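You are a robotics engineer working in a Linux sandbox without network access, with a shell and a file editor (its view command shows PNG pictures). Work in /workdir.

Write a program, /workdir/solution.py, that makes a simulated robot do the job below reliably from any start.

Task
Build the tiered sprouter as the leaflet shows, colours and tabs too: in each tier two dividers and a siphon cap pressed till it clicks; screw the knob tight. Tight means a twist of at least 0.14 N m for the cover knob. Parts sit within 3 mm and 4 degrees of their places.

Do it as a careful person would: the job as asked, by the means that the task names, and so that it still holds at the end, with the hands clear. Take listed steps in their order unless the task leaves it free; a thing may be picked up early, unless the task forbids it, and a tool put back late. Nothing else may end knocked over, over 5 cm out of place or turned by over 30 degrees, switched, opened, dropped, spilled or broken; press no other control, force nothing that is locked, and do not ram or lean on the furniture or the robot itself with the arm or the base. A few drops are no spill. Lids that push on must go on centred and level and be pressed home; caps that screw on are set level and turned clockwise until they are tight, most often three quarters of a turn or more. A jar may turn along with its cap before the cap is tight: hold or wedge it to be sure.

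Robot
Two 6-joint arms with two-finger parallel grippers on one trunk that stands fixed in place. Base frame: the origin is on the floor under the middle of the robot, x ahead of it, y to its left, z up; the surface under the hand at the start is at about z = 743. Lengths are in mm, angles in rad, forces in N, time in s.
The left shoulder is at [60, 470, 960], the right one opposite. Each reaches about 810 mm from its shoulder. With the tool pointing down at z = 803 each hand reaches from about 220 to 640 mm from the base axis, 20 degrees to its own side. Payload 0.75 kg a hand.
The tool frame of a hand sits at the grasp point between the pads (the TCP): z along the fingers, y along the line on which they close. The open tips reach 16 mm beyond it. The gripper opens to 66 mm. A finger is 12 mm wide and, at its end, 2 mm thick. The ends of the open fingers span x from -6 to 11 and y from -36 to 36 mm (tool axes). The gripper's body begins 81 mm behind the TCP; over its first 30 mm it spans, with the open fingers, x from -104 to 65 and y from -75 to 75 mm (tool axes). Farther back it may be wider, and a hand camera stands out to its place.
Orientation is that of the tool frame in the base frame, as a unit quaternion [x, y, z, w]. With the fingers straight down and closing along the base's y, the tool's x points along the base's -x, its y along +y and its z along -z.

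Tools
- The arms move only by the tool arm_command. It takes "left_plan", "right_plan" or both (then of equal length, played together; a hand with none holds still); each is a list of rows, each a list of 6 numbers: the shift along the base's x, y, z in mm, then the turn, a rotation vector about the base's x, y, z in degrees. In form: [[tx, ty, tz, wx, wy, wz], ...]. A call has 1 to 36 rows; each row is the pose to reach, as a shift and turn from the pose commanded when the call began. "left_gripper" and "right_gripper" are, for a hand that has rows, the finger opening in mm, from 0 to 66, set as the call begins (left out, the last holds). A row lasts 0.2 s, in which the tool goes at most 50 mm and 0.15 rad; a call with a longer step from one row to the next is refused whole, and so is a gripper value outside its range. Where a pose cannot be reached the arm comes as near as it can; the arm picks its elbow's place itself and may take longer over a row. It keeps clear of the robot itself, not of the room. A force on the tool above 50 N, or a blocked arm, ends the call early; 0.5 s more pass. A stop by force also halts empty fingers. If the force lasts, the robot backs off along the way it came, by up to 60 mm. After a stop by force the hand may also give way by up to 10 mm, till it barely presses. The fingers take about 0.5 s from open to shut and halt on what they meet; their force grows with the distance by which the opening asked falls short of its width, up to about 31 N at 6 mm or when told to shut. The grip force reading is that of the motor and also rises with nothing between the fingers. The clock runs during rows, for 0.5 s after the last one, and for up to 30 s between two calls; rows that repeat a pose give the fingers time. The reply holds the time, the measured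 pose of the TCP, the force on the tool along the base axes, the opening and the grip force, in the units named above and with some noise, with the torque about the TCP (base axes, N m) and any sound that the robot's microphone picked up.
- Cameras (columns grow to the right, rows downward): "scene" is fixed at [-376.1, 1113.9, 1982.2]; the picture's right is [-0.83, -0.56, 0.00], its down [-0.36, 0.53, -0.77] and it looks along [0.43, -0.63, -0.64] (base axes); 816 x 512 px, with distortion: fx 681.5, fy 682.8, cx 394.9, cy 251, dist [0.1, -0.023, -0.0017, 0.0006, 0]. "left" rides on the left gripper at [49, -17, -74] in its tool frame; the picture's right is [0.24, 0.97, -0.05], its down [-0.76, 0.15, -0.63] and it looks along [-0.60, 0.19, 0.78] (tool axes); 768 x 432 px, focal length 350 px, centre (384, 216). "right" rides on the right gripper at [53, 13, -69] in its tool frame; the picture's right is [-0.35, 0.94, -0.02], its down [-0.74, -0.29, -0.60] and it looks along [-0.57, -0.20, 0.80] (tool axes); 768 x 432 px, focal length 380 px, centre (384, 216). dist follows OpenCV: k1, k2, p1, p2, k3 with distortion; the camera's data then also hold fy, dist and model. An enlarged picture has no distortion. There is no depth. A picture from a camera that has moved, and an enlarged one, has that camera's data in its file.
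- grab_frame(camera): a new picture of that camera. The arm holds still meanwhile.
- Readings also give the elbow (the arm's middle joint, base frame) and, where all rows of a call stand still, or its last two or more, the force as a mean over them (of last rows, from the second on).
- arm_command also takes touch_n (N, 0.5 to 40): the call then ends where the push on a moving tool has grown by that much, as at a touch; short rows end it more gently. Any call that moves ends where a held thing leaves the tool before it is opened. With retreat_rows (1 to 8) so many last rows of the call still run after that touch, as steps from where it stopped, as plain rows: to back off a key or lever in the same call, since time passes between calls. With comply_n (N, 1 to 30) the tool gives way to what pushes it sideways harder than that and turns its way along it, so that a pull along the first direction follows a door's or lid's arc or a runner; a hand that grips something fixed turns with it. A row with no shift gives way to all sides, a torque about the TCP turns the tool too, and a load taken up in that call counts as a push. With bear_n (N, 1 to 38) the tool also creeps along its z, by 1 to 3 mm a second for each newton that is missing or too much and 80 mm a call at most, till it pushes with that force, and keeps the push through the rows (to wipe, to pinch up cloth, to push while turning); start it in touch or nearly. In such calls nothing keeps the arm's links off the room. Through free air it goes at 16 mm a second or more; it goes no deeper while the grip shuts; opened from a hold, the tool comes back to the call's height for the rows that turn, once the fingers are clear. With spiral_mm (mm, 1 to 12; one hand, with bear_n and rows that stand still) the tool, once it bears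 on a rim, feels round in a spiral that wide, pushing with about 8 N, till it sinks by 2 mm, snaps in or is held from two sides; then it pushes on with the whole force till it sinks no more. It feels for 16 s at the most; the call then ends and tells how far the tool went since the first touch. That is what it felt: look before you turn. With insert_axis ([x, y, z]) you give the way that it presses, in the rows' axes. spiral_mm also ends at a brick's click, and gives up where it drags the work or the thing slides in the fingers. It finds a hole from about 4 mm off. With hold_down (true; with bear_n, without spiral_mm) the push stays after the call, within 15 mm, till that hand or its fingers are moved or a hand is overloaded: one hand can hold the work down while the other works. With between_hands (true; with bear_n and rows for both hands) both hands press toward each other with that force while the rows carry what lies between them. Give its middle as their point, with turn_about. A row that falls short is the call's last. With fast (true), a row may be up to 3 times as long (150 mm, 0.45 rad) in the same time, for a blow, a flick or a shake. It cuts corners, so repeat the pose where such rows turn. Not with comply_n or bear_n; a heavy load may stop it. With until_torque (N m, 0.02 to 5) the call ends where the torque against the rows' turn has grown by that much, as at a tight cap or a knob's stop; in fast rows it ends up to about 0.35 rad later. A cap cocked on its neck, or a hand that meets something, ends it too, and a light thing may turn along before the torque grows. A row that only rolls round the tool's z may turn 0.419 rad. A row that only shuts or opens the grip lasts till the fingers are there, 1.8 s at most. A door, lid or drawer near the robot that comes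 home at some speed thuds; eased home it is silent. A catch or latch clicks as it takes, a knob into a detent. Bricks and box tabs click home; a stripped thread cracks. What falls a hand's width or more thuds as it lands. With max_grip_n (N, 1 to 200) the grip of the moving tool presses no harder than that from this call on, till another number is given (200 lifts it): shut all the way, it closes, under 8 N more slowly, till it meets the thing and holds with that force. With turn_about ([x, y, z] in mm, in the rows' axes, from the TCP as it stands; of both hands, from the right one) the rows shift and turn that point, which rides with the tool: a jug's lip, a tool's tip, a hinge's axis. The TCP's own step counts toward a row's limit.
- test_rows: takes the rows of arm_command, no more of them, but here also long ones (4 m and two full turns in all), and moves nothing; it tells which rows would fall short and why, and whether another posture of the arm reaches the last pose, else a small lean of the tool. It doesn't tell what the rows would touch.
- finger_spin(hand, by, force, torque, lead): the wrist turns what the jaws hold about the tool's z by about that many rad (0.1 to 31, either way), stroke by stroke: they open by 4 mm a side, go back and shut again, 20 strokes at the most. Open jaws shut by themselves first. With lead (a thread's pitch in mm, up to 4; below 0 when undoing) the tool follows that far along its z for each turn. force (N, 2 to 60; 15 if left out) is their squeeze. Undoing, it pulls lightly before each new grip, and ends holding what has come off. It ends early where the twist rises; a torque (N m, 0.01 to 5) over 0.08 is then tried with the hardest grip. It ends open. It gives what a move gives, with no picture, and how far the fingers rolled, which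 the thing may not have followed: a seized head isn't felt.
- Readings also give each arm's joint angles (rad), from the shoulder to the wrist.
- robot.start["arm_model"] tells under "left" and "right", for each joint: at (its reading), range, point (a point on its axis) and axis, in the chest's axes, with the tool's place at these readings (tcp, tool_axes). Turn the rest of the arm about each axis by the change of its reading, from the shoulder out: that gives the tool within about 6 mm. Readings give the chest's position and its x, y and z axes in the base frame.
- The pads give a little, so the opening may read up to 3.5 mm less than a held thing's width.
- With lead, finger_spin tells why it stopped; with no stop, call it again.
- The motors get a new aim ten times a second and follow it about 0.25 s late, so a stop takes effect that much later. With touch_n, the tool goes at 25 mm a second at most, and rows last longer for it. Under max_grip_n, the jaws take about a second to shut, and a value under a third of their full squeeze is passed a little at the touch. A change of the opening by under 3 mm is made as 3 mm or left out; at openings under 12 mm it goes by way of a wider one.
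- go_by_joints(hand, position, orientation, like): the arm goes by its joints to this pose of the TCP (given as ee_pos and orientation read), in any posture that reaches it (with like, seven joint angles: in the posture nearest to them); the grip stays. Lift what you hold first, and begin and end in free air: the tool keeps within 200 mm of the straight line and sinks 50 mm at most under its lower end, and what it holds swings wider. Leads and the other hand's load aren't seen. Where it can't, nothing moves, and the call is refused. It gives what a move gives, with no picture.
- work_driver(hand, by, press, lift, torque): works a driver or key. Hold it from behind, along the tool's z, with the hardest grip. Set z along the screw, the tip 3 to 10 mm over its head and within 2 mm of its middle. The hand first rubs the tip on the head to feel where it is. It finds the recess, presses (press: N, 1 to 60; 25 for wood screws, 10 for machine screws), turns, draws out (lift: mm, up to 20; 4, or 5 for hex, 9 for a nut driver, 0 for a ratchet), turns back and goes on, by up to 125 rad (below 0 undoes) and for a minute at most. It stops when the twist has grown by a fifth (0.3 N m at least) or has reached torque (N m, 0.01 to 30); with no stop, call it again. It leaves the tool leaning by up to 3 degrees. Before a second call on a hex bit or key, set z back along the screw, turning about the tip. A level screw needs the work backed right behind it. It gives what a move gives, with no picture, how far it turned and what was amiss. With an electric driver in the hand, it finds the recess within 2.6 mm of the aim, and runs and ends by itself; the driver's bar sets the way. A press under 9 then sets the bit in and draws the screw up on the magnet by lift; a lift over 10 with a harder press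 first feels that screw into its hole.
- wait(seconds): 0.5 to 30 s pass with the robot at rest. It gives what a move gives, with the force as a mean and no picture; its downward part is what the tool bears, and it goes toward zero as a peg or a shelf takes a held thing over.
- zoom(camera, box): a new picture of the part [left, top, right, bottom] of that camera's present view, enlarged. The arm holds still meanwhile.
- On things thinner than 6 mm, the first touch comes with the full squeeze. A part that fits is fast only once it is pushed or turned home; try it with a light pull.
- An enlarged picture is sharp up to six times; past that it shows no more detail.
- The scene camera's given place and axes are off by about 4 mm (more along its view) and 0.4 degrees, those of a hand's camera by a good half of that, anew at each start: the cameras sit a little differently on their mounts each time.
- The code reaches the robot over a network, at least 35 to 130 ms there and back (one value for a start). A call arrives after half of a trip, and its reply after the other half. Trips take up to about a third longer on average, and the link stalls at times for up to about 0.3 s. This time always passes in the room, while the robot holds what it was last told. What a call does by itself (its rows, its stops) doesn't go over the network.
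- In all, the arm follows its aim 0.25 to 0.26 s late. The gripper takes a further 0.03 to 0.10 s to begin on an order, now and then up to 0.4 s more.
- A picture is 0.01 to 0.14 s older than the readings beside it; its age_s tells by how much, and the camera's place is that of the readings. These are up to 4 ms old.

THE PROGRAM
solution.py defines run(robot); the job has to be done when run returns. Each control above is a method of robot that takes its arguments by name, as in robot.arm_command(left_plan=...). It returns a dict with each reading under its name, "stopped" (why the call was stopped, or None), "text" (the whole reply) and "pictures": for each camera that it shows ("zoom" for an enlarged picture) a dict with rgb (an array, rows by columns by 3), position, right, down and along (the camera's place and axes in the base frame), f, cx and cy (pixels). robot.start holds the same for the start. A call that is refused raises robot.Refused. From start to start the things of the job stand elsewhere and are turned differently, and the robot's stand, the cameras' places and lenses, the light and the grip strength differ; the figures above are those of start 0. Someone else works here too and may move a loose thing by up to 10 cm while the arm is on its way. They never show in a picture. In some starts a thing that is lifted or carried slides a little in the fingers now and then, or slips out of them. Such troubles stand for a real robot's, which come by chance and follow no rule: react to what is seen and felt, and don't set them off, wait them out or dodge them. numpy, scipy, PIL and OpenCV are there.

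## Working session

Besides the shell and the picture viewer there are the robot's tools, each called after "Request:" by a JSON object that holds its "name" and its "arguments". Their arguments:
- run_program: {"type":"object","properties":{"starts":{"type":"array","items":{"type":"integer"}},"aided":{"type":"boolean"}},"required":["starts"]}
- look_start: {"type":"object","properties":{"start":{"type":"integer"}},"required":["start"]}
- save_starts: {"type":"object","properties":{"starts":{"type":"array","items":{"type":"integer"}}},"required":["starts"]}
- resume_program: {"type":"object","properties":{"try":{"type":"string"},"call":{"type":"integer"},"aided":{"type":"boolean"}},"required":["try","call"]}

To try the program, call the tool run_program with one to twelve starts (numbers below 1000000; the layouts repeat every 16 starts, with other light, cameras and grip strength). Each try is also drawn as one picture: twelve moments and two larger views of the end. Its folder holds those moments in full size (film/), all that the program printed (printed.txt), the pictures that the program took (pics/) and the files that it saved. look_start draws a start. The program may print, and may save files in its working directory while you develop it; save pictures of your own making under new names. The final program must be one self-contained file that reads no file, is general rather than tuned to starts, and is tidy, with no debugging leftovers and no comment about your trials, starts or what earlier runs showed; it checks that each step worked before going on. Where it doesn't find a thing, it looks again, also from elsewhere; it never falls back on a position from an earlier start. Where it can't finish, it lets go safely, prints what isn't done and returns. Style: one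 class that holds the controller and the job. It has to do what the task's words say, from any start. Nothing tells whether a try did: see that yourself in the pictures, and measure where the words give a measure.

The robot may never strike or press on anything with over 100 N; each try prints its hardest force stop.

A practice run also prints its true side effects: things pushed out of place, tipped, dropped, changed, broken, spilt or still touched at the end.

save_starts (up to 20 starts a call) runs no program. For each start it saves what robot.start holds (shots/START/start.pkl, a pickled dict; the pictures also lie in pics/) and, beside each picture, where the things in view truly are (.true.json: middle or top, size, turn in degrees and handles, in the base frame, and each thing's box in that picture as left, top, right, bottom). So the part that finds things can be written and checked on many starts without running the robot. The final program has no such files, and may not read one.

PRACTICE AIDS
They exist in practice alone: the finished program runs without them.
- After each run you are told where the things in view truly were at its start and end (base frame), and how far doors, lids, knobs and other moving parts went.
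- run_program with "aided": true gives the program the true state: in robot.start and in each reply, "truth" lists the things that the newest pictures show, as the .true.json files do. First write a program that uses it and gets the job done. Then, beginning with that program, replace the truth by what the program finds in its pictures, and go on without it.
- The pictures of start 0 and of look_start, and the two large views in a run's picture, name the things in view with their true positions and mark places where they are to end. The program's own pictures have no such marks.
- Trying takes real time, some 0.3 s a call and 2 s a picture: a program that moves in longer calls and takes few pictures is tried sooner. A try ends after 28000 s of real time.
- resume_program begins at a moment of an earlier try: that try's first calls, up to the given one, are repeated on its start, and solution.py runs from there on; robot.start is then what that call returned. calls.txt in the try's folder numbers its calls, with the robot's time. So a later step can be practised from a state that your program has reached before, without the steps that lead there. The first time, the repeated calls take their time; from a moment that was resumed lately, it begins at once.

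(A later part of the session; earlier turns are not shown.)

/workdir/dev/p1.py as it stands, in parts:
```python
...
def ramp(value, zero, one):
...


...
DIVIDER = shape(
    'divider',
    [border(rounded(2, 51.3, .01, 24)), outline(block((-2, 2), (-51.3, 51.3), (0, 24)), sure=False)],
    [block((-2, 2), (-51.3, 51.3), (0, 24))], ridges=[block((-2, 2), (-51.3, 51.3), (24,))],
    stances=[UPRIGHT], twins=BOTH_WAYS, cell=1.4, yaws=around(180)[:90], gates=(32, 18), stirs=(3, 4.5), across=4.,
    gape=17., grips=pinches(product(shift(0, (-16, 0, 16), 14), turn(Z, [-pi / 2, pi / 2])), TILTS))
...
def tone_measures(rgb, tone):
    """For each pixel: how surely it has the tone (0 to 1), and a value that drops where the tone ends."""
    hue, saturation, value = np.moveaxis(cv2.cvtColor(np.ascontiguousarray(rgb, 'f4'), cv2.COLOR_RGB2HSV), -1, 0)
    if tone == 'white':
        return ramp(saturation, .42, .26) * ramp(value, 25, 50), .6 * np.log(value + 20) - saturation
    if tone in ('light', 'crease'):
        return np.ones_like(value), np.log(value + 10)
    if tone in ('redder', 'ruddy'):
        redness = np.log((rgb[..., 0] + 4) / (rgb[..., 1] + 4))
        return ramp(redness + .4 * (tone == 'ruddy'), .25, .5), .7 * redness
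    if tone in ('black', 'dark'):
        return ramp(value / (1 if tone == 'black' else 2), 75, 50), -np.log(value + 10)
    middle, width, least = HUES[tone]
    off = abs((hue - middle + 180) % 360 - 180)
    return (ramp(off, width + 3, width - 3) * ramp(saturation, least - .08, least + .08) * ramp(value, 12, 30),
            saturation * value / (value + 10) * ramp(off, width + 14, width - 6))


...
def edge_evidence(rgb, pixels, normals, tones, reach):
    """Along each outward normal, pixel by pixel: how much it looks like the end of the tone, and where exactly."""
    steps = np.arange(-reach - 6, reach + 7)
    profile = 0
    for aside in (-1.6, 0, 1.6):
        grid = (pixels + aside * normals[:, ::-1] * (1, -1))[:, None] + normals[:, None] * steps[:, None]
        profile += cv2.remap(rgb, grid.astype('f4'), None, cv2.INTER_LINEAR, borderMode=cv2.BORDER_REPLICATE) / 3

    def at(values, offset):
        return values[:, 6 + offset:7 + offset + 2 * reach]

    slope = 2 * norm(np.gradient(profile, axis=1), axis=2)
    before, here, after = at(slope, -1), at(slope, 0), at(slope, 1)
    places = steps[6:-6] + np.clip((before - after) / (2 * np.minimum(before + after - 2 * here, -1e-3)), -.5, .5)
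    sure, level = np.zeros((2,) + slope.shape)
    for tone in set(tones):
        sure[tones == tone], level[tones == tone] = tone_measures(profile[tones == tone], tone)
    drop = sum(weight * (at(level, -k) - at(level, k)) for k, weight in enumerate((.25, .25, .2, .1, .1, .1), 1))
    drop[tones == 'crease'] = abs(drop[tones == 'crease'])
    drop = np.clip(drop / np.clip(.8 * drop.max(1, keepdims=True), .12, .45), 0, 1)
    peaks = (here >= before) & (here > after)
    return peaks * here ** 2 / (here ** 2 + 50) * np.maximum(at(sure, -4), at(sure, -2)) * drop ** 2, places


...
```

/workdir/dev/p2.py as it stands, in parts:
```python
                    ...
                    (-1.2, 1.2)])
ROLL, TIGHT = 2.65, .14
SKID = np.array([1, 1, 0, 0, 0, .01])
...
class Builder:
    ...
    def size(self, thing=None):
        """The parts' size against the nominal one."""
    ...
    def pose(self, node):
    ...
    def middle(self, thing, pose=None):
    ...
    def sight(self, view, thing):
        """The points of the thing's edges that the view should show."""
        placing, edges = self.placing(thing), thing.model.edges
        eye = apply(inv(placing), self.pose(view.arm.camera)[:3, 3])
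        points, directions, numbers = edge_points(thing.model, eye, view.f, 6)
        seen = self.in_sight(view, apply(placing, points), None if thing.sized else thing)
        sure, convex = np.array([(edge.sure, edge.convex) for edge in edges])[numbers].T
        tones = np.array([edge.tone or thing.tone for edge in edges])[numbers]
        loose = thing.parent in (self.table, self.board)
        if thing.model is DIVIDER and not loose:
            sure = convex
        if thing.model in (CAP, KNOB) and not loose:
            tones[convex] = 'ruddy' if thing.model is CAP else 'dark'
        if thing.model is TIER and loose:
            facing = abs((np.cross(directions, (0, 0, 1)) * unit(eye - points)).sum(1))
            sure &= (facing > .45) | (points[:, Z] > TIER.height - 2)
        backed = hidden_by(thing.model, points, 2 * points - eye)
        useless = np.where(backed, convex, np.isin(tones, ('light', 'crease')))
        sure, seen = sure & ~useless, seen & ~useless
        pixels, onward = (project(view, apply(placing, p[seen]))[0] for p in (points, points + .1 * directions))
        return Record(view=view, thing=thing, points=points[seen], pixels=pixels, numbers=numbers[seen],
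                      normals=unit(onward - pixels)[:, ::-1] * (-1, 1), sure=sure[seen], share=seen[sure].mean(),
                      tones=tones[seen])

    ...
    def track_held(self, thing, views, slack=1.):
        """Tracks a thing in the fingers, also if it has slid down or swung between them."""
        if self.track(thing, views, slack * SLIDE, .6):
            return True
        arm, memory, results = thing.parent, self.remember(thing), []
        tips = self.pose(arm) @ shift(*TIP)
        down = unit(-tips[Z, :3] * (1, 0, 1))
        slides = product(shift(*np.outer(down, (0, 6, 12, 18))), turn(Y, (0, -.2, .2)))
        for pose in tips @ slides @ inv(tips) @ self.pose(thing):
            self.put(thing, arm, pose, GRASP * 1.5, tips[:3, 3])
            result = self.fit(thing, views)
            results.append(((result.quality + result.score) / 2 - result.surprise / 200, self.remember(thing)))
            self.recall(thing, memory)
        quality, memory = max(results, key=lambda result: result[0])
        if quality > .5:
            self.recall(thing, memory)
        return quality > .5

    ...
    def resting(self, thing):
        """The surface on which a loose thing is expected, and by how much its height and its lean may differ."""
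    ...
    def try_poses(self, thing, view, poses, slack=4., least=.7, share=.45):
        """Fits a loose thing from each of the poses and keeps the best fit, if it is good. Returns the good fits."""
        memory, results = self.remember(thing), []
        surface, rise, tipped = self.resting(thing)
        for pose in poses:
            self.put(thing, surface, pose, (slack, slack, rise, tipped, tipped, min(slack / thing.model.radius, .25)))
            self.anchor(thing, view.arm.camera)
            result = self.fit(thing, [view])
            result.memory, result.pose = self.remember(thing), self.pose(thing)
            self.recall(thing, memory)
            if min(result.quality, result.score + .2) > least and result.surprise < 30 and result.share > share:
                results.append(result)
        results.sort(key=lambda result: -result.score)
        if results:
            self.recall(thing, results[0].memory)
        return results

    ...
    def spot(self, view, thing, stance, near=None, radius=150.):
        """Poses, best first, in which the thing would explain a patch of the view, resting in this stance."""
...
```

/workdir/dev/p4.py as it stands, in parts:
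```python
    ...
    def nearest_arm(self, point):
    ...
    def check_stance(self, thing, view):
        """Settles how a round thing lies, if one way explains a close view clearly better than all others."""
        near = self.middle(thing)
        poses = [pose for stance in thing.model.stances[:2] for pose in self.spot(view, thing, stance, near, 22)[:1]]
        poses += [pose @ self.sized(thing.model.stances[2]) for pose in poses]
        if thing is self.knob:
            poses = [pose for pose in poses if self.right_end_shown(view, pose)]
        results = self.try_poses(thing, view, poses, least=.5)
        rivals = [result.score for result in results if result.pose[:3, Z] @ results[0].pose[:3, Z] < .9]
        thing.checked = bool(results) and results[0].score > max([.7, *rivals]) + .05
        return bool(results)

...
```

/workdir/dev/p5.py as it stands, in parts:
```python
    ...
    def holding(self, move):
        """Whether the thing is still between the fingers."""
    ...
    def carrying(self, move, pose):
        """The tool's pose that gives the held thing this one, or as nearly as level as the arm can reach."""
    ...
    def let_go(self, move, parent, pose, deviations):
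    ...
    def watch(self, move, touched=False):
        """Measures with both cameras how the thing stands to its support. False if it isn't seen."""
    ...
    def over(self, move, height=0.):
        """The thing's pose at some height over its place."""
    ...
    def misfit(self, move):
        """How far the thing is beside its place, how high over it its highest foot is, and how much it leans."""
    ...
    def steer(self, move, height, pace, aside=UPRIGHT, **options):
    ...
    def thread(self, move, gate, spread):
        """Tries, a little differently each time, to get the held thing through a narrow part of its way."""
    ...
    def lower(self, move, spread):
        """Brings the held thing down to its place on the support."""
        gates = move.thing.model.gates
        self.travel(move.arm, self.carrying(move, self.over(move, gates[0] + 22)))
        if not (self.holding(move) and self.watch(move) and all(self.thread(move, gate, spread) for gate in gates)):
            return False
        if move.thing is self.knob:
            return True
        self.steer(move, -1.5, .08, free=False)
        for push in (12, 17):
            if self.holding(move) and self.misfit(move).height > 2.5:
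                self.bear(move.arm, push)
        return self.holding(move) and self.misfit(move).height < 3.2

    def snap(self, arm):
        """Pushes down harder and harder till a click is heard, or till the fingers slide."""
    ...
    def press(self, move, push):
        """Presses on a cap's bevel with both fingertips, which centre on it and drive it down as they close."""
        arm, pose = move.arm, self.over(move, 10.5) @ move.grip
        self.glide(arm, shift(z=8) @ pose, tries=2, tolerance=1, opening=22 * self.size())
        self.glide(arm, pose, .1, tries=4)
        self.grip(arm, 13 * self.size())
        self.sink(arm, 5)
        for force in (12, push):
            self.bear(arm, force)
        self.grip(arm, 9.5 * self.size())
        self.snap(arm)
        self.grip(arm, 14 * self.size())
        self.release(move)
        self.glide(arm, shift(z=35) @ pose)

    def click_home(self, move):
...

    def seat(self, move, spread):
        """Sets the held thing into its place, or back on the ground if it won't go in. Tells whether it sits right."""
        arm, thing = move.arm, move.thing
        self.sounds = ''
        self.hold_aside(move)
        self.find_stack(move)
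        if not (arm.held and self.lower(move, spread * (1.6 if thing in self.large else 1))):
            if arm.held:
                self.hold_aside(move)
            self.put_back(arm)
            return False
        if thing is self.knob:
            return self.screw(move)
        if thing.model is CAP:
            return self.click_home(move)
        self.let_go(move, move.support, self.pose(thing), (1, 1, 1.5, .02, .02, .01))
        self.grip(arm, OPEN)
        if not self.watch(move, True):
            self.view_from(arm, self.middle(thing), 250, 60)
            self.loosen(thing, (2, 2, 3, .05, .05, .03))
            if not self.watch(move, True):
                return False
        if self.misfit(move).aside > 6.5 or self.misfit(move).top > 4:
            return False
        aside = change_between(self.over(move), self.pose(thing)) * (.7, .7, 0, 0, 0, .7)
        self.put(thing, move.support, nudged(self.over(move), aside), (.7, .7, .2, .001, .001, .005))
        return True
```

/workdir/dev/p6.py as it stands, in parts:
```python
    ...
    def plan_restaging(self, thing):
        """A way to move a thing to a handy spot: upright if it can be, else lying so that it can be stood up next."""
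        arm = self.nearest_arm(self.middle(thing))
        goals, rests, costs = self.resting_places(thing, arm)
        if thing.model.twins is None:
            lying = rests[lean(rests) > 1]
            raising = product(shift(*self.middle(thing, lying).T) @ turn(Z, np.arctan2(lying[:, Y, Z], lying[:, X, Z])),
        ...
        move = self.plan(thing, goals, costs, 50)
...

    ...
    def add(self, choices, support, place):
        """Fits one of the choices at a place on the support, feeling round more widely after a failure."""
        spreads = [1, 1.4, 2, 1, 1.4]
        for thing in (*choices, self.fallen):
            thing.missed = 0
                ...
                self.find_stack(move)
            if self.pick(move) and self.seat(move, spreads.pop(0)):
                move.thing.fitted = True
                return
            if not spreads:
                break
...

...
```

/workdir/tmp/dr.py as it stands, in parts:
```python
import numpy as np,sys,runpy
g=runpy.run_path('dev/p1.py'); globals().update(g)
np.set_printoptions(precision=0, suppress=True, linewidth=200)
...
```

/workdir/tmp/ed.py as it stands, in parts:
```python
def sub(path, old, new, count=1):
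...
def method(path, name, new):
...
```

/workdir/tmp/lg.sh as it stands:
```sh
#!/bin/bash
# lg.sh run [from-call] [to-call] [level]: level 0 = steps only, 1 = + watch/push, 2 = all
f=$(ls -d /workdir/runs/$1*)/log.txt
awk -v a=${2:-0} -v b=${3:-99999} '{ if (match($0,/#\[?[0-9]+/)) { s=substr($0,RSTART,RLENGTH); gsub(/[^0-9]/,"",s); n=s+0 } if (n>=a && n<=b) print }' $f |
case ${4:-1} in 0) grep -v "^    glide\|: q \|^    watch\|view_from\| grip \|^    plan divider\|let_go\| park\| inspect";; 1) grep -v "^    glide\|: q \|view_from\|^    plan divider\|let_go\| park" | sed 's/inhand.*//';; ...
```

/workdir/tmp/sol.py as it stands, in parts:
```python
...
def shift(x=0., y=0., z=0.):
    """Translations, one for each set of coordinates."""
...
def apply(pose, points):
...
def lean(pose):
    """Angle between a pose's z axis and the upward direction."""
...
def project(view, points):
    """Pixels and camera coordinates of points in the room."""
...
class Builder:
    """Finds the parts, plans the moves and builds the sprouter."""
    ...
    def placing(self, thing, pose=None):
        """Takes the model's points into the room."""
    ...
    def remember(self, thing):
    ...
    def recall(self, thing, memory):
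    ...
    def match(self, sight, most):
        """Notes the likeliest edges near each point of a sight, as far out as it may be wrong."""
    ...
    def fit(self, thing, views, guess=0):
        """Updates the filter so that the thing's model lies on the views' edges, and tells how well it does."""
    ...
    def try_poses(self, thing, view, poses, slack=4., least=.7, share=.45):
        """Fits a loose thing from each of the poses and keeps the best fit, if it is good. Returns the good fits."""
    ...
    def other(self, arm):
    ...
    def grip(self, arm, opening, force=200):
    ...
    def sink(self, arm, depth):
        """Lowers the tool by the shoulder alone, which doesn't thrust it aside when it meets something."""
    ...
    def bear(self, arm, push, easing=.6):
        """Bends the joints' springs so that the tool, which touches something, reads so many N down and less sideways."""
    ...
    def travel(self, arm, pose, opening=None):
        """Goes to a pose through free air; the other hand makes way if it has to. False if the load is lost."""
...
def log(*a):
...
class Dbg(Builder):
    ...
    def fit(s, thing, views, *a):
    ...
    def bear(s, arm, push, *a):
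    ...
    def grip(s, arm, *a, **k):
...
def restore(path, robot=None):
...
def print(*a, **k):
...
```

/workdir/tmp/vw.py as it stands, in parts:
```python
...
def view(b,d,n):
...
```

```bash
cd /workdir/tmp && ls ../runs | tr '\n' ' ' | cut -c1-1500; cat > t3.py <<'E'
from vw import *
import sol
sol.log=lambda *a:0
np.set_printoptions(precision=2)
T=[]
for d in sorted(glob.glob('../runs/04[127]_*')):
    if not glob.glob(d+'/snap/[0-9]*.pkl'): continue
    L=[l for l in open(d+'/log.txt') if re.match(r'  #\[\d+\] \w knob: q (1.00|0.9)',l)]
    ns=sorted({int(re.findall(r'\d+',l)[0]) for l in L})
    rows=[]
    for n in ns[1:5]:
        try: b,m=restore(f'{d}/snap/{n:04d}.pkl'); v=view(b,d,n)
        except Exception as e: continue
        t=b.knob
        if not t.known or t.parent not in (b.table,b.board): continue
        r=Builder.fit(b,t,[v]); s=r.sights[0]; px=project(v,apply(b.placing(t),s.points))[0]
        G=np.log((v.rgb[...,1]+4)/(v.rgb[...,0]+4))
        ins,out=(cv2.remap(G,(px+k*s.normals)[None].astype('f4'),None,1)[0] for k in (-3,5))
        rows.append([*np.percentile(ins,[10,50]),*np.percentile(out,[50,90])])
        c=px.mean(0).astype(int); w=int(np.ptp(px[:,0])*.8)
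        if len(rows)==1: T.append(cv2.resize(cv2.getRectSubPix(np.clip(v.rgb[...,::-1],0,255).astype('u1'),(2*w,2*w),tuple(map(float,c))),(120,120)))
    if rows: print(d[-11:],np.array(rows).T.round(2).tolist())
T+= [T[0]*0]*(-len(T)%12); cv2.imwrite('a.png',np.vstack([np.hstack(T[i:i+12]) for i in range(0,len(T),12)]))
E
python3 t3.py
```

```text
000_mock 002_start2 003_start8 005_start0 006_start0 006_start1 006_start13 006_start2 007_start0 008_start0 009_start0 010_start0 010_start1 010_start13 010_start2 011_start0 011_start1 011_start13 011_start2 012_start0 013_start0 013_start1 013_start10 013_start14 013_start19 013_start7 014_start113 014_start114 014_start115 014_start116 014_start117 014_start118 014_start119 014_start120 014_start122 014_start123 014_start125 014_start126 015_start0 016_start0 017_start0 018_start0 019_start0 020_start0 021_start0 022_start0 023_start0 024_start0 025_start0 026_start0 027_start0 028_start0 029_start0 030_start0 031_start0 032_start0 033_start0 034_start1 034_start2 034_start3 034_start4 035_start1 035_start10 035_start11 035_start12 035_start13 035_start2 035_start3 035_start5 035_start6 035_start7 035_start8 035_start9 036_start8 037_start13 038_start0 038_start8 039_start10 039_start2 039_start5 039_start8 040_start10 040_start5 040_start8 041_start32 041_start34 041_start35 041_start36 041_start37 041_start38 041_start39 041_start41 041_start42 041_start45 041_start46 041_start47 042_start33 042_start40 042_start43 042_start44 042_start48 042_start49 042_start50 042_start52 042_start53 042_start54 042_start61 042_start62 043_start62 044_start54 045_start54 046_start53 047_start33 047_start40 047_start54 047_start55 047_start56 047_start57 047_start58 047_start59 047_start60 047_start62 047_start63 047_start64 
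041_start32 [[-0.03], [0.34], [-0.16], [-0.13]]
041_start34 [[0.3, 0.3], [0.57, 0.58], [0.08, 0.09], [0.12, 0.12]]
041_start35 [[-0.03, 0.03], [0.45, 0.39], [-0.07, -0.08], [-0.05, -0.06]]
041_start36 [[0.05], [0.46], [-0.03], [-0.0]]
041_start39 [[0.21, 0.12], [0.44, 0.41], [-0.01, -0.0], [0.06, 0.08]]
041_start42 [[0.09, 0.18], [0.41, 0.47], [-0.07, -0.07], [0.11, 0.09]]
041_start47 [[-0.01], [0.53], [-0.16], [-0.12]]
042_start43 [[-0.06, -0.06], [0.33, 0.1], [-0.16, -0.16], [-0.13, -0.14]]
042_start48 [[0.0, -0.06, -0.04], [0.39, 0.4, 0.28], [-0.18, -0.17, -0.18], [-0.15, -0.16, -0.16]]
042_start50 [[0.41, 0.36], [0.53, 0.5], [-0.06, -0.05], [-0.04, 0.06]]
042_start52 [[0.04, 0.06], [0.38, 0.37], [-0.02, -0.03], [0.0, 0.01]]
047_start33 [[0.09, 0.02, 0.04], [0.57, 0.4, 0.45], [-0.09, -0.05, -0.05], [0.08, 0.07, 0.07]]
047_start40 [[-0.01, -0.04, -0.02], [0.39, 0.31, 0.14], [-0.09, -0.09, -0.1], [-0.08, -0.07, -0.07]]
047_start54 [[-0.28], [-0.25], [-0.25], [0.18]]
047_start55 [[0.22, 0.14], [0.51, 0.55], [-0.02, -0.01], [0.05, 0.02]]
047_start58 [[-0.02, 0.01, 0.07], [0.47, 0.33, 0.33], [-0.22, -0.22, -0.22], [-0.19, -0.05, -0.06]]
047_start60 [[-0.02, 0.0], [0.38, 0.28], [-0.2, -0.2], [-0.18, -0.17]]
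047_start62 [[-0.11, -0.11], [0.45, 0.41], [-0.15, -0.15], [-0.13, -0.13]]
047_start63 [[0.04, -0.03, -0.0], [0.54, 0.46, 0.32], [-0.09, -0.08, -0.09], [-0.06, -0.07, -0.06]]
047_start64 [[0.02], [0.49], [-0.12], [-0.09]]
```

View /workdir/tmp/a.png

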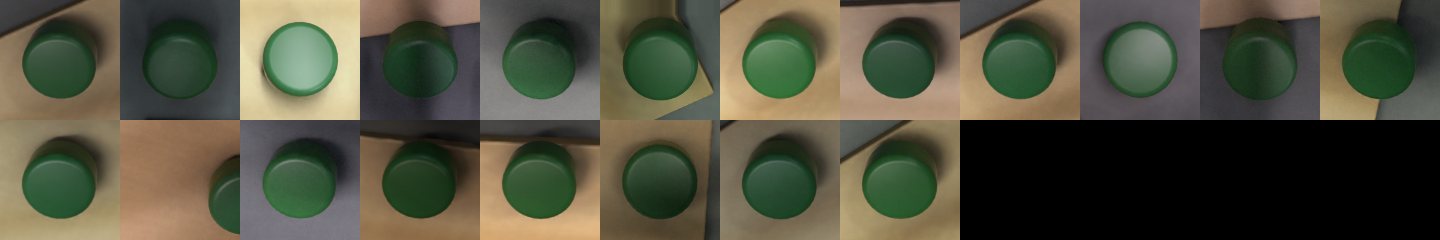

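```bash
cd /workdir && cat tmp/ed.py; cat > tmp/e.py <<'E'
from ed import *
sub('dev/p1.py',"    if tone == 'white':\n        return ramp(saturation","    if tone in ('white', 'grey'):\n        return ramp(saturation")
sub('dev/p1.py',"    drop[tones == 'crease'] = abs(drop[tones == 'crease'])\n","    drop = np.where(np.isin(tones, ('crease', 'grey'))[:, None], abs(drop), drop)\n")
sub('dev/p2.py',"""        if thing.model is DIVIDER and not loose:
            sure = convex
""","""        if thing.model is DIVIDER and not loose:
            sure = convex
        if thing.model is DIVIDER and thing.parent in self.arms:
            tones[convex] = 'grey'
""")
sub('dev/p4.py',"""        poses = [pose for stance in thing.model.stances[:2] for pose in self.spot(view, thing, stance, near, 22)[:1]]
""","""        poses = [self.pose(thing)]
        poses += [pose for stance in thing.model.stances[:2] for pose in self.spot(view, thing, stance, near, 22)[:1]]
""")
sub('dev/p6.py',"""        arm = self.nearest_arm(self.middle(thing))
        goals, rests""","""        arm = self.other(thing.parent) if thing.parent in self.arms else self.nearest_arm(self.middle(thing))
        goals, rests""")
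E
PYTHONPATH=tmp python3 tmp/e.py; ./mk.sh; cd tmp; cat > t1.py <<'E'
from vw import *
d='../runs/047_start59'
for n in (623,625,627,629):
    b,m=restore(f'{d}/snap/{n:04d}.pkl'); v=view(b,d,n)
    print(b.check_stance(b.knob,v), b.knob.checked)
b,m=restore('../runs/047_start56/snap/restage_0578.pkl'); print(b.plan_restaging(m['args'][0][0]) is not None)
E
python3 t1.py
```

```text
def sub(path, old, new, count=1):
    s = open(path).read()
    assert s.count(old) >= 1, (path, old[:60], 'missing')
    assert count != 1 or s.count(old) == 1, (path, old[:60], s.count(old))
    open(path, 'w').write(s.replace(old, new))
def method(path, name, new):
    import re
    s = open(path).read()
    m = re.search(r'^( *)def %s\(.*?(?=^\1(?:def |@|# ---)|^\S|\Z)' % name, s, re.S | re.M)
    assert m, (path, name)
    body = m.group(0); tail = body[len(body.rstrip('\n')):]
    open(path, 'w').write(s[:m.start()] + (new.strip('\n') + tail if new else '') + s[m.end():])
  #[623] l knob: q 0.58 sc 0.64 sh 1.00 su 5 at [295. 388. 757.] err [ 2.6 -3.4 -6.2] tilt 32.5/0
True False
  #[625] l knob: q 0.27 sc 0.42 sh 1.00 su 3 at [293. 389. 761.] err [ 0.6 -1.6 -2.1] tilt 24.4/0
False False
  #[627] l knob: q 0.70 sc 0.78 sh 1.00 su 0 at [291. 389. 760.] err [-0.6 -1.9 -3.2] tilt 1.2/0
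  #[627] l knob: q 0.03 sc 0.05 sh 0.83 su 1 at [283. 409. 759.] err [-9.1 18.2 -4.3] tilt 11.5/0
  #[627] l knob: q 0.13 sc 0.20 sh 0.71 su 2 at [280. 413. 762.] err [-11.8  21.9  -1. ] tilt 95.8/0
  #[627] l knob: q 0.28 sc 0.43 sh 0.72 su 8 at [279. 412. 764.] err [-12.7  21.3   1.4] tilt 93.3/0
True True
  #[629] l knob: q 0.71 sc 0.75 sh 1.00 su 0 at [291. 389. 760.] err [-1.2 -2.1 -2.8] tilt 1.2/0
  #[629] l knob: q 0.21 sc 0.25 sh 0.74 su 2 at [286. 364. 759.] err [ -5.6 -27.   -3.6] tilt 17.1/0
  #[629] l knob: q 0.30 sc 0.49 sh 0.85 su 1 at [281. 364. 767.] err [-10.5 -26.5   4.1] tilt 88.3/0
  #[629] l knob: q 0.29 sc 0.46 sh 0.84 su 3 at [277. 365. 765.] err [-15.1 -25.9   1.7] tilt 92.0/0
True False
    plan divider 3: left cost 4.5 tilts 45 0 w 4.1 goal [452. 464. 750.] lean 0 yaw -90 cpu 0.0
True
```

```bash
cd /workdir/tmp && cat > t3.py <<'E'
from vw import *
import sol
sol.log=lambda *a:0
np.set_printoptions(precision=2)
old=sol.tone_measures; W=[None]
def tm(rgb,t):
    s,l=old(rgb,t)
    if t=='greenish' and W[0] is not None: l=np.log(rgb+4)@W[0]
    return s,l
sol.tone_measures=tm
Ws=[None,(-1,1,0),(-1,.7,0),(-.8,.8,-.3),(-.7,.5,-.2),(-.8,1,-.3)]
R=[]; rng=np.random.default_rng(0)
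for d in sorted(glob.glob('../runs/04[127]_*')):
    if not glob.glob(d+'/snap/[0-9]*.pkl'): continue
    L=[l for l in open(d+'/log.txt') if re.match(r'  #\[\d+\] \w knob: q (1.00|0.[6-9])',l)]
    ns=sorted({int(re.findall(r'\d+',l)[0]) for l in L})[1:6]
    if d.endswith('59'): ns=[623,625,627,629]
    for n in ns:
        try: b,m=restore(f'{d}/snap/{n:04d}.pkl'); v=view(b,d,n)
        except Exception as e: continue
        t=b.knob
        if not t.known or t.parent not in (b.table,b.board): continue
        P=shift(*rng.normal(0,1.5,3))@b.pose(t); mem=b.remember(t); row=[];ps=[]
        for W[0] in Ws:
            b.recall(t,mem); r=b.try_poses(t,v,[P],least=0,share=0)
            row.append((r[0].quality,r[0].score,np.degrees(min(lean(r[0].pose),pi-lean(r[0].pose)))) if r else (0,0,90)); ps.append(b.middle(t))
        R.append(np.c_[row,norm(np.array(ps)-ps[0],axis=1)])
        if R[-1][:,0].min()<.8: print(d[-11:],n,R[-1][:,0])
R=np.array(R); print(len(R))
for k in range(4): print(np.percentile(R[:,:,k],[2,10,50] if k<2 else [50,90],axis=0))
E
python3 t3.py
```

```text
041_start32 655 [0.85 0.83 0.84 0.83 0.85 0.72]
041_start35 696 [0.5  0.58 0.47 0.46 0.46 0.45]
041_start35 702 [0.51 0.58 0.46 0.45 0.44 0.46]
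041_start35 724 [0.86 0.72 0.67 0.68 0.66 0.75]
041_start36 682 [0.92 0.81 0.75 0.78 0.74 0.88]
041_start39 695 [0.91 0.91 0.77 0.81 0.69 0.92]
041_start39 698 [0.89 0.89 0.77 0.8  0.74 0.9 ]
041_start41 646 [0.78 0.74 0.78 0.79 0.78 0.78]
041_start41 649 [0.71 0.52 0.43 0.57 0.41 0.38]
041_start41 653 [0.76 0.3  0.51 0.52 0.39 0.51]
041_start46 760 [0.72 0.55 0.66 0.69 0.67 0.7 ]
041_start46 763 [0.64 0.79 0.82 0.83 0.82 0.82]
041_start46 765 [0.74 0.73 0.71 0.7  0.67 0.72]
041_start47 636 [0.9  0.62 0.89 0.89 0.87 0.9 ]
042_start43 697 [0.91 0.88 0.6  0.9  0.63 0.91]
042_start43 700 [0.81 0.72 0.75 0.78 0.77 0.77]
042_start43 702 [0.9  0.67 0.68 0.67 0.66 0.65]
042_start44 703 [0.79 0.92 0.84 0.85 0.82 0.91]
042_start44 709 [0.81 0.84 0.81 0.86 0.79 0.87]
042_start48 648 [0.92 0.88 0.88 0.9  0.89 0.33]
042_start49 663 [0.77 0.84 0.83 0.84 0.8  0.83]
042_start52 651 [0.84 0.84 0.78 0.77 0.77 0.83]
042_start61 632 [0.8  0.89 0.83 0.85 0.79 0.88]
047_start40 727 [0.94 0.26 0.28 0.87 0.78 0.91]
047_start40 730 [0.92 0.73 0.76 0.81 0.79 0.82]
047_start40 732 [0.91 0.44 0.8  0.83 0.78 0.88]
047_start54 682 [0.01 0.01 0.01 0.01 0.02 0.01]
047_start54 685 [0.83 0.82 0.79 0.8  0.76 0.83]
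047_start54 688 [0.89 0.85 0.83 0.83 0.79 0.86]
047_start59 623 [0.68 0.31 0.87 0.87 0.85 0.62]
047_start59 625 [0.47 0.53 0.87 0.9  0.88 0.9 ]
047_start59 627 [0.7  0.88 0.93 0.91 0.93 0.9 ]
047_start59 629 [0.71 0.93 0.98 0.98 0.98 0.96]
047_start62 722 [0.88 0.75 0.82 0.85 0.83 0.84]
047_start63 621 [0.9  0.81 0.7  0.76 0.71 0.86]
79
[[0.48 0.28 0.36 0.45 0.4  0.36]
 [0.71 0.58 0.67 0.7  0.67 0.69]
 [0.9  0.89 0.88 0.9  0.87 0.9 ]]
[[0.57 0.4  0.48 0.5  0.48 0.46]
 [0.78 0.64 0.75 0.77 0.74 0.77]
 [0.92 0.91 0.9  0.91 0.9  0.92]]
[[ 1.67  1.61  1.61  1.51  1.64  1.65]
 [ 7.57 11.02  9.73  8.88  7.89 10.14]]
[[0.   0.05 0.07 0.07 0.07 0.06]
 [0.   1.56 1.68 1.11 1.14 1.53]]
```

```bash
cd /workdir/tmp && sed -i 's/l=np.log(rgb+4)@W\[0\]/l=np.log(rgb+4)@W[0][:3]+W[0][3]*l/; s/^Ws=.*/Ws=[None,(-.8,.8,-.3,0),(-.5,.5,-.2,.5),(-.8,.8,-.3,.5),(-.6,.5,-.1,.5),(-.8,.8,-.3,1)]/' t3.py && python3 t3.py
```

```text
041_start35 696 [0.5  0.46 0.45 0.42 0.41 0.46]
041_start35 702 [0.51 0.45 0.46 0.44 0.46 0.48]
041_start35 724 [0.86 0.68 0.78 0.77 0.77 0.81]
041_start36 682 [0.92 0.78 0.88 0.88 0.85 0.9 ]
041_start39 698 [0.89 0.8  0.85 0.84 0.83 0.87]
041_start41 646 [0.78 0.79 0.79 0.78 0.79 0.78]
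041_start41 649 [0.71 0.57 0.71 0.7  0.71 0.72]
041_start41 653 [0.76 0.52 0.75 0.76 0.76 0.77]
041_start46 760 [0.72 0.69 0.71 0.7  0.71 0.71]
041_start46 763 [0.64 0.83 0.82 0.85 0.83 0.85]
041_start46 765 [0.74 0.7  0.73 0.72 0.73 0.73]
042_start43 700 [0.81 0.78 0.8  0.8  0.8  0.81]
042_start43 702 [0.9  0.67 0.9  0.9  0.9  0.9 ]
042_start44 703 [0.79 0.85 0.89 0.89 0.89 0.92]
042_start49 663 [0.77 0.84 0.82 0.83 0.83 0.84]
042_start52 651 [0.84 0.77 0.81 0.8  0.8  0.82]
042_start61 632 [0.8  0.85 0.86 0.89 0.66 0.9 ]
047_start54 682 [0.01 0.01 0.01 0.01 0.01 0.01]
047_start59 623 [0.68 0.87 0.87 0.88 0.87 0.89]
047_start59 625 [0.47 0.9  0.86 0.87 0.87 0.88]
047_start59 627 [0.7  0.91 0.92 0.93 0.93 0.92]
047_start59 629 [0.71 0.98 0.96 0.98 0.96 0.98]
047_start63 621 [0.9  0.76 0.87 0.86 0.87 0.89]
79
[[0.48 0.45 0.46 0.43 0.44 0.47]
 [0.71 0.7  0.79 0.78 0.77 0.8 ]
 [0.9  0.9  0.91 0.91 0.91 0.92]]
[[0.57 0.5  0.52 0.48 0.49 0.51]
 [0.78 0.77 0.83 0.83 0.82 0.85]
 [0.92 0.91 0.93 0.92 0.93 0.93]]
[[1.67 1.51 1.67 1.64 1.62 1.61]
 [7.57 8.88 7.51 7.7  7.59 7.32]]
[[0.   0.07 0.04 0.05 0.04 0.04]
 [0.   1.11 0.25 0.39 0.34 0.14]]
```

```bash
cd /workdir && cat > tmp/e.py <<'E'
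from ed import *
sub('dev/p1.py',"""    return (ramp(off, width + 3, width - 3) * ramp(saturation, least - .08, least + .08) * ramp(value, 12, 30),
            saturation * value / (value + 10) * ramp(off, width + 14, width - 6))
""","""    level = saturation * value / (value + 10) * ramp(off, width + 14, width - 6)
    if tone == 'greenish':
        level += np.log(rgb + 4) @ (-.8, .8, -.3)
    return ramp(off, width + 3, width - 3) * ramp(saturation, least - .08, least + .08) * ramp(value, 12, 30), level
""")
E
PYTHONPATH=tmp python3 tmp/e.py; W=170 tmp/lg.sh 047_start60 505 545 2 | grep -v -E "glide|tier" | head -50; grep -n -E "set_down|lose" runs/047_start60/log.txt | cut -c1-80 | sed -n '4,20p'
```

```text
    #510 stir 3: moved [-1.2 -1.  -6. ] h 19.5 -> 13.1 off [-0.8 -1.9] F [-7.5 -1.1  6. ]
  #[511, 512] lr divider 4: q 0.86 sc 0.92 sh 0.79 su 19 at [393.  74. 871.] err [-0.  -3.1 -2.1] yaw 0.6 tilt 11.8/13
    watch True off [-1.9 -3.3 16.9] [-12.1  -0.6   0.8] inhand [ 2.6 -2.6 -6.1  5.  12.3  1.1]
    #512 past 18 False: h 13.1 top 14.2 -> 28.3 off [-0.8 -1.9] -> [ 3.8 -0.9]
    #513 stir 4.5: moved [-1.5 -0.2 -2.7] h 17.5 -> 14.5 off [ 1.9 -1.2] F [5.5 0.1 7.7]
    #513 past 18 False: h 14.5 top 24.7 -> 24.7 off [ 1.9 -1.2] -> [ 1.9 -1.2]
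#513 t=778 line_up . 24 [0.0, 0.0, 0.0] True
  #[516, 517] lr divider 4: q 0.86 sc 0.91 sh 0.84 su 8 at [393.  73. 877.] err [-0.9 -3.1 -2.5] yaw 0.6 tilt 9.1/10
    watch True off [-3.3 -2.8 23. ] [-9.1 -2.5  0.3] inhand [ 3.5 -2.8 -6.4  5.3 15.4  0.8]
  #[520, 521] lr divider 4: q 0.87 sc 0.91 sh 0.79 su 6 at [388.  67. 875.] err [ 0.3 -3.6 -3.2] yaw 0.9 tilt 9.3/9
    watch True off [ 0.3  2.5 20.7] [-9.  -3.2  0.4] inhand [ 3.7 -2.8 -5.8  5.4 16.   0.6]
  #[524, 525] lr divider 4: q 0.85 sc 0.91 sh 0.79 su 3 at [389.  69. 875.] err [-0.1 -4.3 -2.7] yaw 0.4 tilt 10.1/10
    watch True off [-0.2  0.4 21.1] [-10.   -2.9   0.8] inhand [ 3.5 -2.9 -5.8  5.4 16.   0.6]
  #525 line_up FAILED
  #525 thread FAILED
#527 t=796 put_back right
#527 t=796 set_down . [332.0, -116.0, 734.0]
  #[529] r divider 4: q 0.98 sc 0.98 sh 0.43 su 2 at [ 333. -115.  761.] err [-2.7 -3.4 -0.6] yaw -0.0 tilt 0.2/6
#531 t=802 let_go . frame 7 [332.0, -116.0, 734.0] [3.0, 3.0, 0.5, 0.0, 0.0, 0.05]
    #533 grip ((16.859375060705016),) w 16.7 N 0.0 F [1.3 2.7 1.2]
    #535 grip (66.0,) w 66.1 N 0.0 F [ 2.6  3.  -3.2]
  #[536] r divider 4: q 0.28 sc 0.42 sh 0.79 su 0 at [ 333. -116.  746.] err [ 8.9 -1.3 11.9] yaw 0.4 tilt 0.0/90
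#536 t=807 lose divider 4
  #536 set_down FAILED
  #536 seat FAILED
#536 t=807 search ['divider 4'] .
#536 t=807 view_from right [332.0, -116.0, 742.34] 330 68
#538 t=810 view_from right [330.0, -10.0, 742.34] 330 68
  #[540] r divider 4: q 0.59 sc 0.72 sh 0.90 su 3 at [231.  58. 756.] err [-154.4  -14.6  -30.7] yaw 15.0 tilt 5.3/0
#540 t=813 view_from right [400.0, -240.0, 742.34] 330 68
#542 t=818 view_from left [420.0, 10.0, 742.34] 330 68
  #[544] l cover: q 0.94 sc 0.98 sh 0.65 su 0 at [399. 249. 758.] err [-1.8  0.3  2. ] yaw -0.1 tilt 0.1/0
#544 t=822 view_from right [310.0, -270.0, 742.36] 330 68
779:#527 t=796 cpu=61 set_down . [332.0, -116.0, 734.0]
788:#536 t=807 cpu=61 lose divider 4
789:  #536 set_down FAILED
833:#580 t=896 cpu=88 lose fallen divider
868:#612 t=954 cpu=94 set_down . [328.0, -88.0, 734.0]
877:#621 t=969 cpu=95 lose divider 4
878:  #621 set_down FAILED
921:#666 t=1065 cpu=126 lose fallen divider
956:#695 t=1127 cpu=132 set_down . [352.0, -108.0, 734.0]
1026:#751 t=1205 cpu=135 set_down . [464.0, 396.0, 749.0]
1044:#768 t=1232 cpu=136 set_down . [460.0, 396.0, 742.0]
```

```bash
cd /workdir && W=170 tmp/lg.sh 047_start62 645 678 1 | head -60;  W=170 tmp/lg.sh 047_start58 605 622 2 | head -30
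```

```text
    watch True off [ 0.3 -0.2  7.3] [ 0.9  0.2 -0.1] 
    #648 past 12 True: h 7.7 top 7.8 -> 7.7 off [-0.3 -0.4] -> [ 0.3 -0. ]
    #650 bear 16: moved [ 0.1  0.2 -1.3] z 874.9 F [ 6.   0.1 21.2] w 14.6 tilt 0 
    #651 bear 23: moved [ 0.1 -0.1  0. ] z 874.9 F [-1.4 -0.2 20.3] w 14.6 tilt 1 
    #652 bear 30: moved [ -1.7  -0.1 -10.7] z 864.2 F [ 5.1 -0.6 26.2] w 13.5 tilt 1 
    #654 grip ((29.499433879646332),) w 29.6 N 0.1 F [ 3.  -3.9  1.8]
#655 t=954 approach .
    watch True off [0.  0.1 1. ] [ 0.   0.1 -0. ] 
#659 t=956 press . 15
    #665 grip ((12.590146362184448),) w 12.5 N 0.0 F [ 3.7 -6.2 -0.4]
    #667 bear 12: moved [-0.1 -0.  -1.3] z 882.2 F [-4.9  0.4 14.2] w 13.8 tilt 0 
    #668 bear 15: moved [-0.4  0.  -0.2] z 882.0 F [ 9.1  0.1 21.2] w 13.8 tilt 0 
    #669 grip ((9.200491572365559),) w 13.5 N 16.2 F [-2.6  2.7 16.1]
    #670 bear 16: moved [-0.1  0.1 -0. ] z 882.1 F [ 7.1 -0.1 19.7] w 13.5 tilt 0 
    #671 bear 23: moved [0. 0. 0.] z 882.1 F [ 3.7 -0.1 21.6] w 13.5 tilt 0 
    #672 bear 30: moved [ 0.1 -0.1 -0.1] z 882.0 F [-2.5 -0.3 27.5] w 13.5 tilt 0 
  #673 arm_command: None heard: snap
    #673 bear 36: moved [ 0.1 -0.  -1.1] z 880.9 F [-2.   0.1 41.2] w 13.3 tilt 0 snap
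  #674 arm_command: stopped in row 2 (left hand): the force on the tool passed its limit at 65 N (the readings are from after the stop); the commanded pose is now the mea
    #674 grip ((13.55861915927556),) w 23.1 N 0.0 F [-2.1  2.  -1.1]
  #675 arm_command: None stops so far: 1, the hardest at 65 N
  #676 arm_command: None stops so far: 1, the hardest at 65 N
    #676 grip ((29.499433879646332),) w 29.1 N 0.0 F [-0.3  0.8 -1.3]
  #677 arm_command: None stops so far: 1, the hardest at 65 N
#677 t=982 add ['cover'] orange tier [0.0, 0.0, 34.0]
    plan cover: left cost 1.8 tilts 0 0 w 21.3 goal [329.  45. 872.] lean 0 yaw 153 cpu 0.0
  #678 arm_command: None stops so far: 1, the hardest at 65 N
#605 t=899 add ['cover'] orange tier [0.0, 0.0, 34.0]
    plan cover: right cost 1.8 tilts 0 0 w 22.6 goal [346. -15. 884.] lean 0 yaw -105 cpu 0.0
#605 t=899 park right
#606 t=903 view_from left [346.43, -14.94, 879.99] 310 40 -1.04 .
#607 t=910 pick .
  #[609] r cover: q 0.95 sc 0.99 sh 0.42 su 1 at [ 320. -277.  766.] err [3.9 2.6 0.7] yaw 0.8 tilt 0.1/0
    glide x1 off [-0.4  0.1 -0.1] [0.1 0.3 0. ] F [1.3 0.6 3.7] w 42.8
  #[611] r cover: q 0.96 sc 0.98 sh 0.33 su 0 at [ 320. -278.  766.] err [3.6 2.4 0.7] yaw 0.6 tilt 0.1/0
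    glide x2 off [ 0.5  0.5 -0.5] [ 0.2 -0.4  0.4] F [1.9 1.9 1.6] w 42.8
    #614 grip (0,) w 21.8 N 32.9 F [ 2.1  1.1 -1.1]
  #615 arm_command: stopped in row 6 (right hand): the held thing left the tool; the commanded pose is now the measured one 
    glide x1 off [-0.8 -0.6 -0.8] [ 0.2 -0.3 -0.2] F [ 0.1 -0.9 -0.5] w 0.0
#615 t=921 lose cover
  #615 pick FAILED
#615 t=921 search ['cover'] .
#615 t=921 view_from right [319.4, -277.64, 749.03] 330 68
  #[618] r cover: q 0.99 sc 0.99 sh 0.96 su 0 at [ 319. -277.  767.] err [3.7 2.9 1.5] yaw 0.8 tilt 0.6/0
    plan cover: right cost 1.8 tilts 1 0 w 22.6 goal [346. -15. 884.] lean 0 yaw 75 cpu 0.0
#618 t=924 view_from left [346.44, -14.93, 880.05] 310 40 -1.04 .
#620 t=929 pick .
  #[622] r cover: q 0.96 sc 0.99 sh 0.44 su 0 at [ 318. -277.  766.] err [3.5 2.6 1.4] yaw 0.8 tilt 0.6/0
    glide x1 off [ 0.2  0.4 -1. ] [ 0.2  0.3 -0.1] F [1.  0.5 3.3] w 42.5
```

```bash
cd /workdir && cat > tmp/e.py <<'E'
from ed import *
sub('dev/p5.py',"""        self.snap(arm)
        self.grip(arm, 14 * self.size())
""","""        self.snap(arm)
        if arm.force[Z] > 14:
            self.bear(arm, 10)
        self.grip(arm, 14 * self.size())
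""")
sub('dev/p5.py',"""        surface, rise, tipped = self.resting(thing)
        self.let_go(""","""        level = np.inf
        while (move.goal @ move.grip)[Z, 3] + 4 < self.level(arm) < level - 2:
            level = self.level(arm)
            self.sink(arm, 4)
        surface, rise, _ = self.resting(thing)
        self.let_go(""")
sub('dev/p2.py',"""            results.append(((result.quality + result.score) / 2 - result.surprise / 200, self.remember(thing)))
""","""            results.append(((result.quality + result.score) / 2 - (result.surprise / 55) ** 2, self.remember(thing)))
""")
method('dev/p5.py','lower','''
    def lower(self, move, attempt):
        """Brings the held thing down to its place. Later attempts feel round more widely and need less to be seen."""
        gates, spread = move.thing.model.gates, SPREADS[attempt] * (1.6 if move.thing in self.large else 1)
        self.travel(move.arm, self.carrying(move, self.over(move, gates[0] + 22)))
        if not (self.holding(move) and (self.watch(move) or attempt)):
            return False
        if not all(self.thread(move, gate, spread) for gate in gates):
            return False
        if move.thing is self.knob:
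            return True
        self.steer(move, -1.5, .08, free=False)
        for push in (12, 17):
            if self.holding(move) and self.misfit(move).height > 2.5:
                self.bear(move.arm, push)
        return self.holding(move) and self.misfit(move).height < 3.2
''')
sub('dev/p5.py',"def seat(self, move, spread):","def seat(self, move, attempt):")
sub('dev/p5.py',"self.lower(move, spread * (1.6 if thing in self.large else 1))","self.lower(move, attempt)")
sub('dev/p2.py',"ROLL, TIGHT =","SPREADS = (1, 1.4, 2, 1, 1.4)\nROLL, TIGHT =")
sub('dev/p6.py','''support, feeling round more widely after a failure."""
        spreads = [1, 1.4, 2, 1, 1.4]
''','''support."""
        attempts = list(range(len(SPREADS)))
''')
sub('dev/p6.py',"spreads.pop(0)","attempts.pop(0)")
sub('dev/p6.py',"if not spreads:","if not attempts:")
E
PYTHONPATH=tmp python3 tmp/e.py; ./mk.sh; grep -h -B1 searched runs/04[127]_*/log.txt | grep -v '^--' | sed 's/ at \[[^]]*\]//' | awk 'NR%2==1{a=$0} NR%2==0{match($0,/su [0-9]+/); s=substr($0,RSTART+3,RLENGTH-3)+0; if (s>=15) {print a; print $0}}' | cut -c1-130 | head -70;  W=170 tmp/lg.sh 047_start60 600 622 2 | grep -v -E "tier" | head -40
```

```text
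  #[93, 94] lr green tier: q 0.70 sc 0.73 sh 0.51 su 33 err [ 0.7 -6.6 -0.3] yaw -0.8 tilt 0.3/1
  searched  #[93, 94] lr green tier: q 0.91 sc 0.79 sh 0.51 su 20 err [ 1.6 -7.5 -1. ] yaw -0.8 tilt 0.7/1
  #[523, 524] lr orange tier: q 0.44 sc 0.53 sh 0.69 su 5 err [1.1 4.3 2.9] yaw 0.1 tilt 1.0/0
  searched  #[523, 524] lr orange tier: q 0.47 sc 0.51 sh 0.72 su 32 err [-0.6  6.   4.7] yaw -0.2 tilt 2.3/0
  #[96, 97] rl green tier: q 0.44 sc 0.46 sh 0.59 su 9 err [ 2.9 -3.7 -0.4] yaw -0.5 tilt 0.8/1
  searched  #[96, 97] rl green tier: q 0.73 sc 0.49 sh 0.58 su 28 err [ 4.4 -0.1 -3.1] yaw -0.2 tilt 0.4/1
  #[336, 337] lr divider 5: q 0.57 sc 0.60 sh 0.86 su 0 err [ 3.9  7.7 -1. ] yaw 1.0 tilt 0.7/1
  searched  #[336, 337] lr divider 5: q 0.56 sc 0.61 sh 0.87 su 15 err [ 4.4  7.5 -1.5] yaw 1.0 tilt 0.7/1
  #[342, 343] lr divider 5: q 0.49 sc 0.63 sh 0.85 su 1 err [ 2.9  8.2 -0.7] yaw 0.9 tilt 0.8/1
  searched  #[342, 343] lr divider 5: q 0.49 sc 0.61 sh 0.87 su 30 err [ 3.1  8.  -1.1] yaw 1.0 tilt 0.5/1
  #[751, 752] rl yellow tier: q 0.51 sc 0.53 sh 0.53 su 5 err [4.4 1.2 1.4] yaw -0.4 tilt 2.9/2
  searched  #[751, 752] rl yellow tier: q 0.72 sc 0.54 sh 0.57 su 15 err [4.6 3.2 0.7] yaw 0.0 tilt 3.0/2
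  #[705, 706] rl cover: q 0.88 sc 0.92 sh 0.82 su 47 err [ 3.7  6.3 -0.1] yaw 1.0 tilt 0.6/1
  searched  #[705, 706] rl cover: q 0.90 sc 0.92 sh 0.82 su 19 err [ 3.7  6.3 -0.1] yaw 0.9 tilt 0.6/1
  #[231] l siphon cap 2: q 0.50 sc 0.79 sh 0.54 su 10 err [ 7.2 -7.8  0.6] tilt 4.7/5
  searched  #[231] l siphon cap 2: q 0.88 sc 0.97 sh 0.55 su 30 err [ 8.5 -8.   0.6] tilt 4.9/5
  #[252, 253] rl siphon cap 2: q 0.94 sc 0.94 sh 0.71 su 31 err [ 2.5 -7.5 -2. ] tilt 0.5/1
  searched  #[252, 253] rl siphon cap 2: q 0.95 sc 0.96 sh 0.69 su 19 err [ 2.7 -7.7 -2.1] tilt 0.6/1
  #[307, 308] lr yellow tier: q 0.49 sc 0.71 sh 0.66 su 1 err [4.2 7.3 0.5] yaw 0.7 tilt 0.8/1
  searched  #[307, 308] lr yellow tier: q 0.58 sc 0.69 sh 0.66 su 31 err [4.3 7.7 0.2] yaw 1.0 tilt 0.9/1
  #[509] r divider 3: q 0.57 sc 0.60 sh 0.39 su 0 err [8.3 8.4 0.9] yaw 0.5 tilt 0.5/0
  searched  #[509] r divider 3: q 0.93 sc 0.81 sh 0.46 su 36 err [ 10.   13.6 -30.3] yaw 0.2 tilt 8.6/0
  #[521, 522] lr divider 5: q 0.46 sc 0.65 sh 0.88 su 1 err [-0.6  4.8  0.6] yaw 1.1 tilt 0.6/0
  searched  #[521, 522] lr divider 5: q 0.41 sc 0.57 sh 0.86 su 52 err [0.9 4.6 1.8] yaw 0.9 tilt 11.9/0
  #[326, 327] lr divider 6: q 0.59 sc 0.60 sh 0.88 su 26 err [-0.8 -0.2  0.2] yaw -1.5 tilt 3.4/1
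  searched  #[326, 327] lr divider 6: q 0.64 sc 0.64 sh 0.87 su 22 err [-1.4  0.2  0.5] yaw -0.8 tilt 3.1/1
  #[490, 491] lr divider 4: q 0.79 sc 0.89 sh 0.83 su 33 err [-0.4 -1.8 -0.3] yaw 0.1 tilt 3.7/0
  searched  #[490, 491] lr divider 4: q 0.81 sc 0.91 sh 0.83 su 23 err [-0.1 -2.8 -1.2] yaw -0.1 tilt 3.9/0
  #[600] l divider 4: q 0.78 sc 0.95 sh 0.86 su 13 at [343. -62. 860.] err [-0.8  0.2  2.3] yaw 0.1 tilt 50.5/45
    glide x3 off [ 0.2  0.7 -0.2] [ 0.  -0.1  0.3] F [-1.3  2.6  1. ] w 16.3
  #[604] l divider 4: q 0.47 sc 0.74 sh 0.90 su 1 at [344. -63. 860.] err [-0.4 -1.   1.5] yaw 0.1 tilt 50.5/45
    glide x2 off [-0.3 -0.2 -0.1] [ 0.  -0.3  0. ] F [-1.2  2.7  0.8] w 16.3
    #607 grip (0,) w 3.4 N 33.0 F [-0.1  1.5 -0.3]
    #609 grip ((35.161545134167824),) w 35.0 N 0.1 F [-5.9 -3.8  1.5]
    glide x1 off [0.8 0.1 0.6] [ 0.4 -0.1 -0.3] F [-0.5  0.7 -3.8] w 35.0
#610 t=949 park right
    glide x1 off [ 0.9  0.7 -1.4] [ 0.3 -0.1  0.2] F [-0.2 -0.2 -4.4] w 2.7
#612 t=954 set_down . [328.0, -88.0, 734.0]
  #[614] l divider 4: q 0.73 sc 0.88 sh 0.42 su 24 at [330. -86. 765.] err [-1.2  1.   2.8] yaw 0.4 tilt 6.5/1
    glide x1 off [ 0.7  0.6 -0.5] [ 0.1 -0.4  0.2] F [-4.4  8.2  1.9] w 2.7
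    glide x1 off [ 1.7 -1.2  3.2] [-0.2 -0.4  0.1] F [-5.9 11.3  4.3] w 2.7
#616 t=963 let_go . frame 7 [328.0, -88.0, 734.0] [3.0, 3.0, 1.5, 0.0, 0.0, 0.05]
    #618 grip ((16.860163090203837),) w 16.7 N 0.0 F [-0.5  1.3  0.9]
    glide x1 off [ 0.9  1.  -1.6] [0.4 0.1 0.2] F [-0.1 -0.3 -3.7] w 16.7
    #620 grip (66.0,) w 65.7 N 0.0 F [ 1.6 -1.8 -2.4]
  #[621] l divider 4: q 0.42 sc 0.40 sh 1.00 su 1 at [326. -87. 746.] err [ -5.1  -0.3 -15.9] yaw 0.1 tilt 0.0/1
#621 t=969 lose divider 4
  #621 set_down FAILED
#621 t=969 restage []
#621 t=969 search ['divider 4'] .
#621 t=969 view_from right [328.0, -88.0, 742.21] 330 68
```

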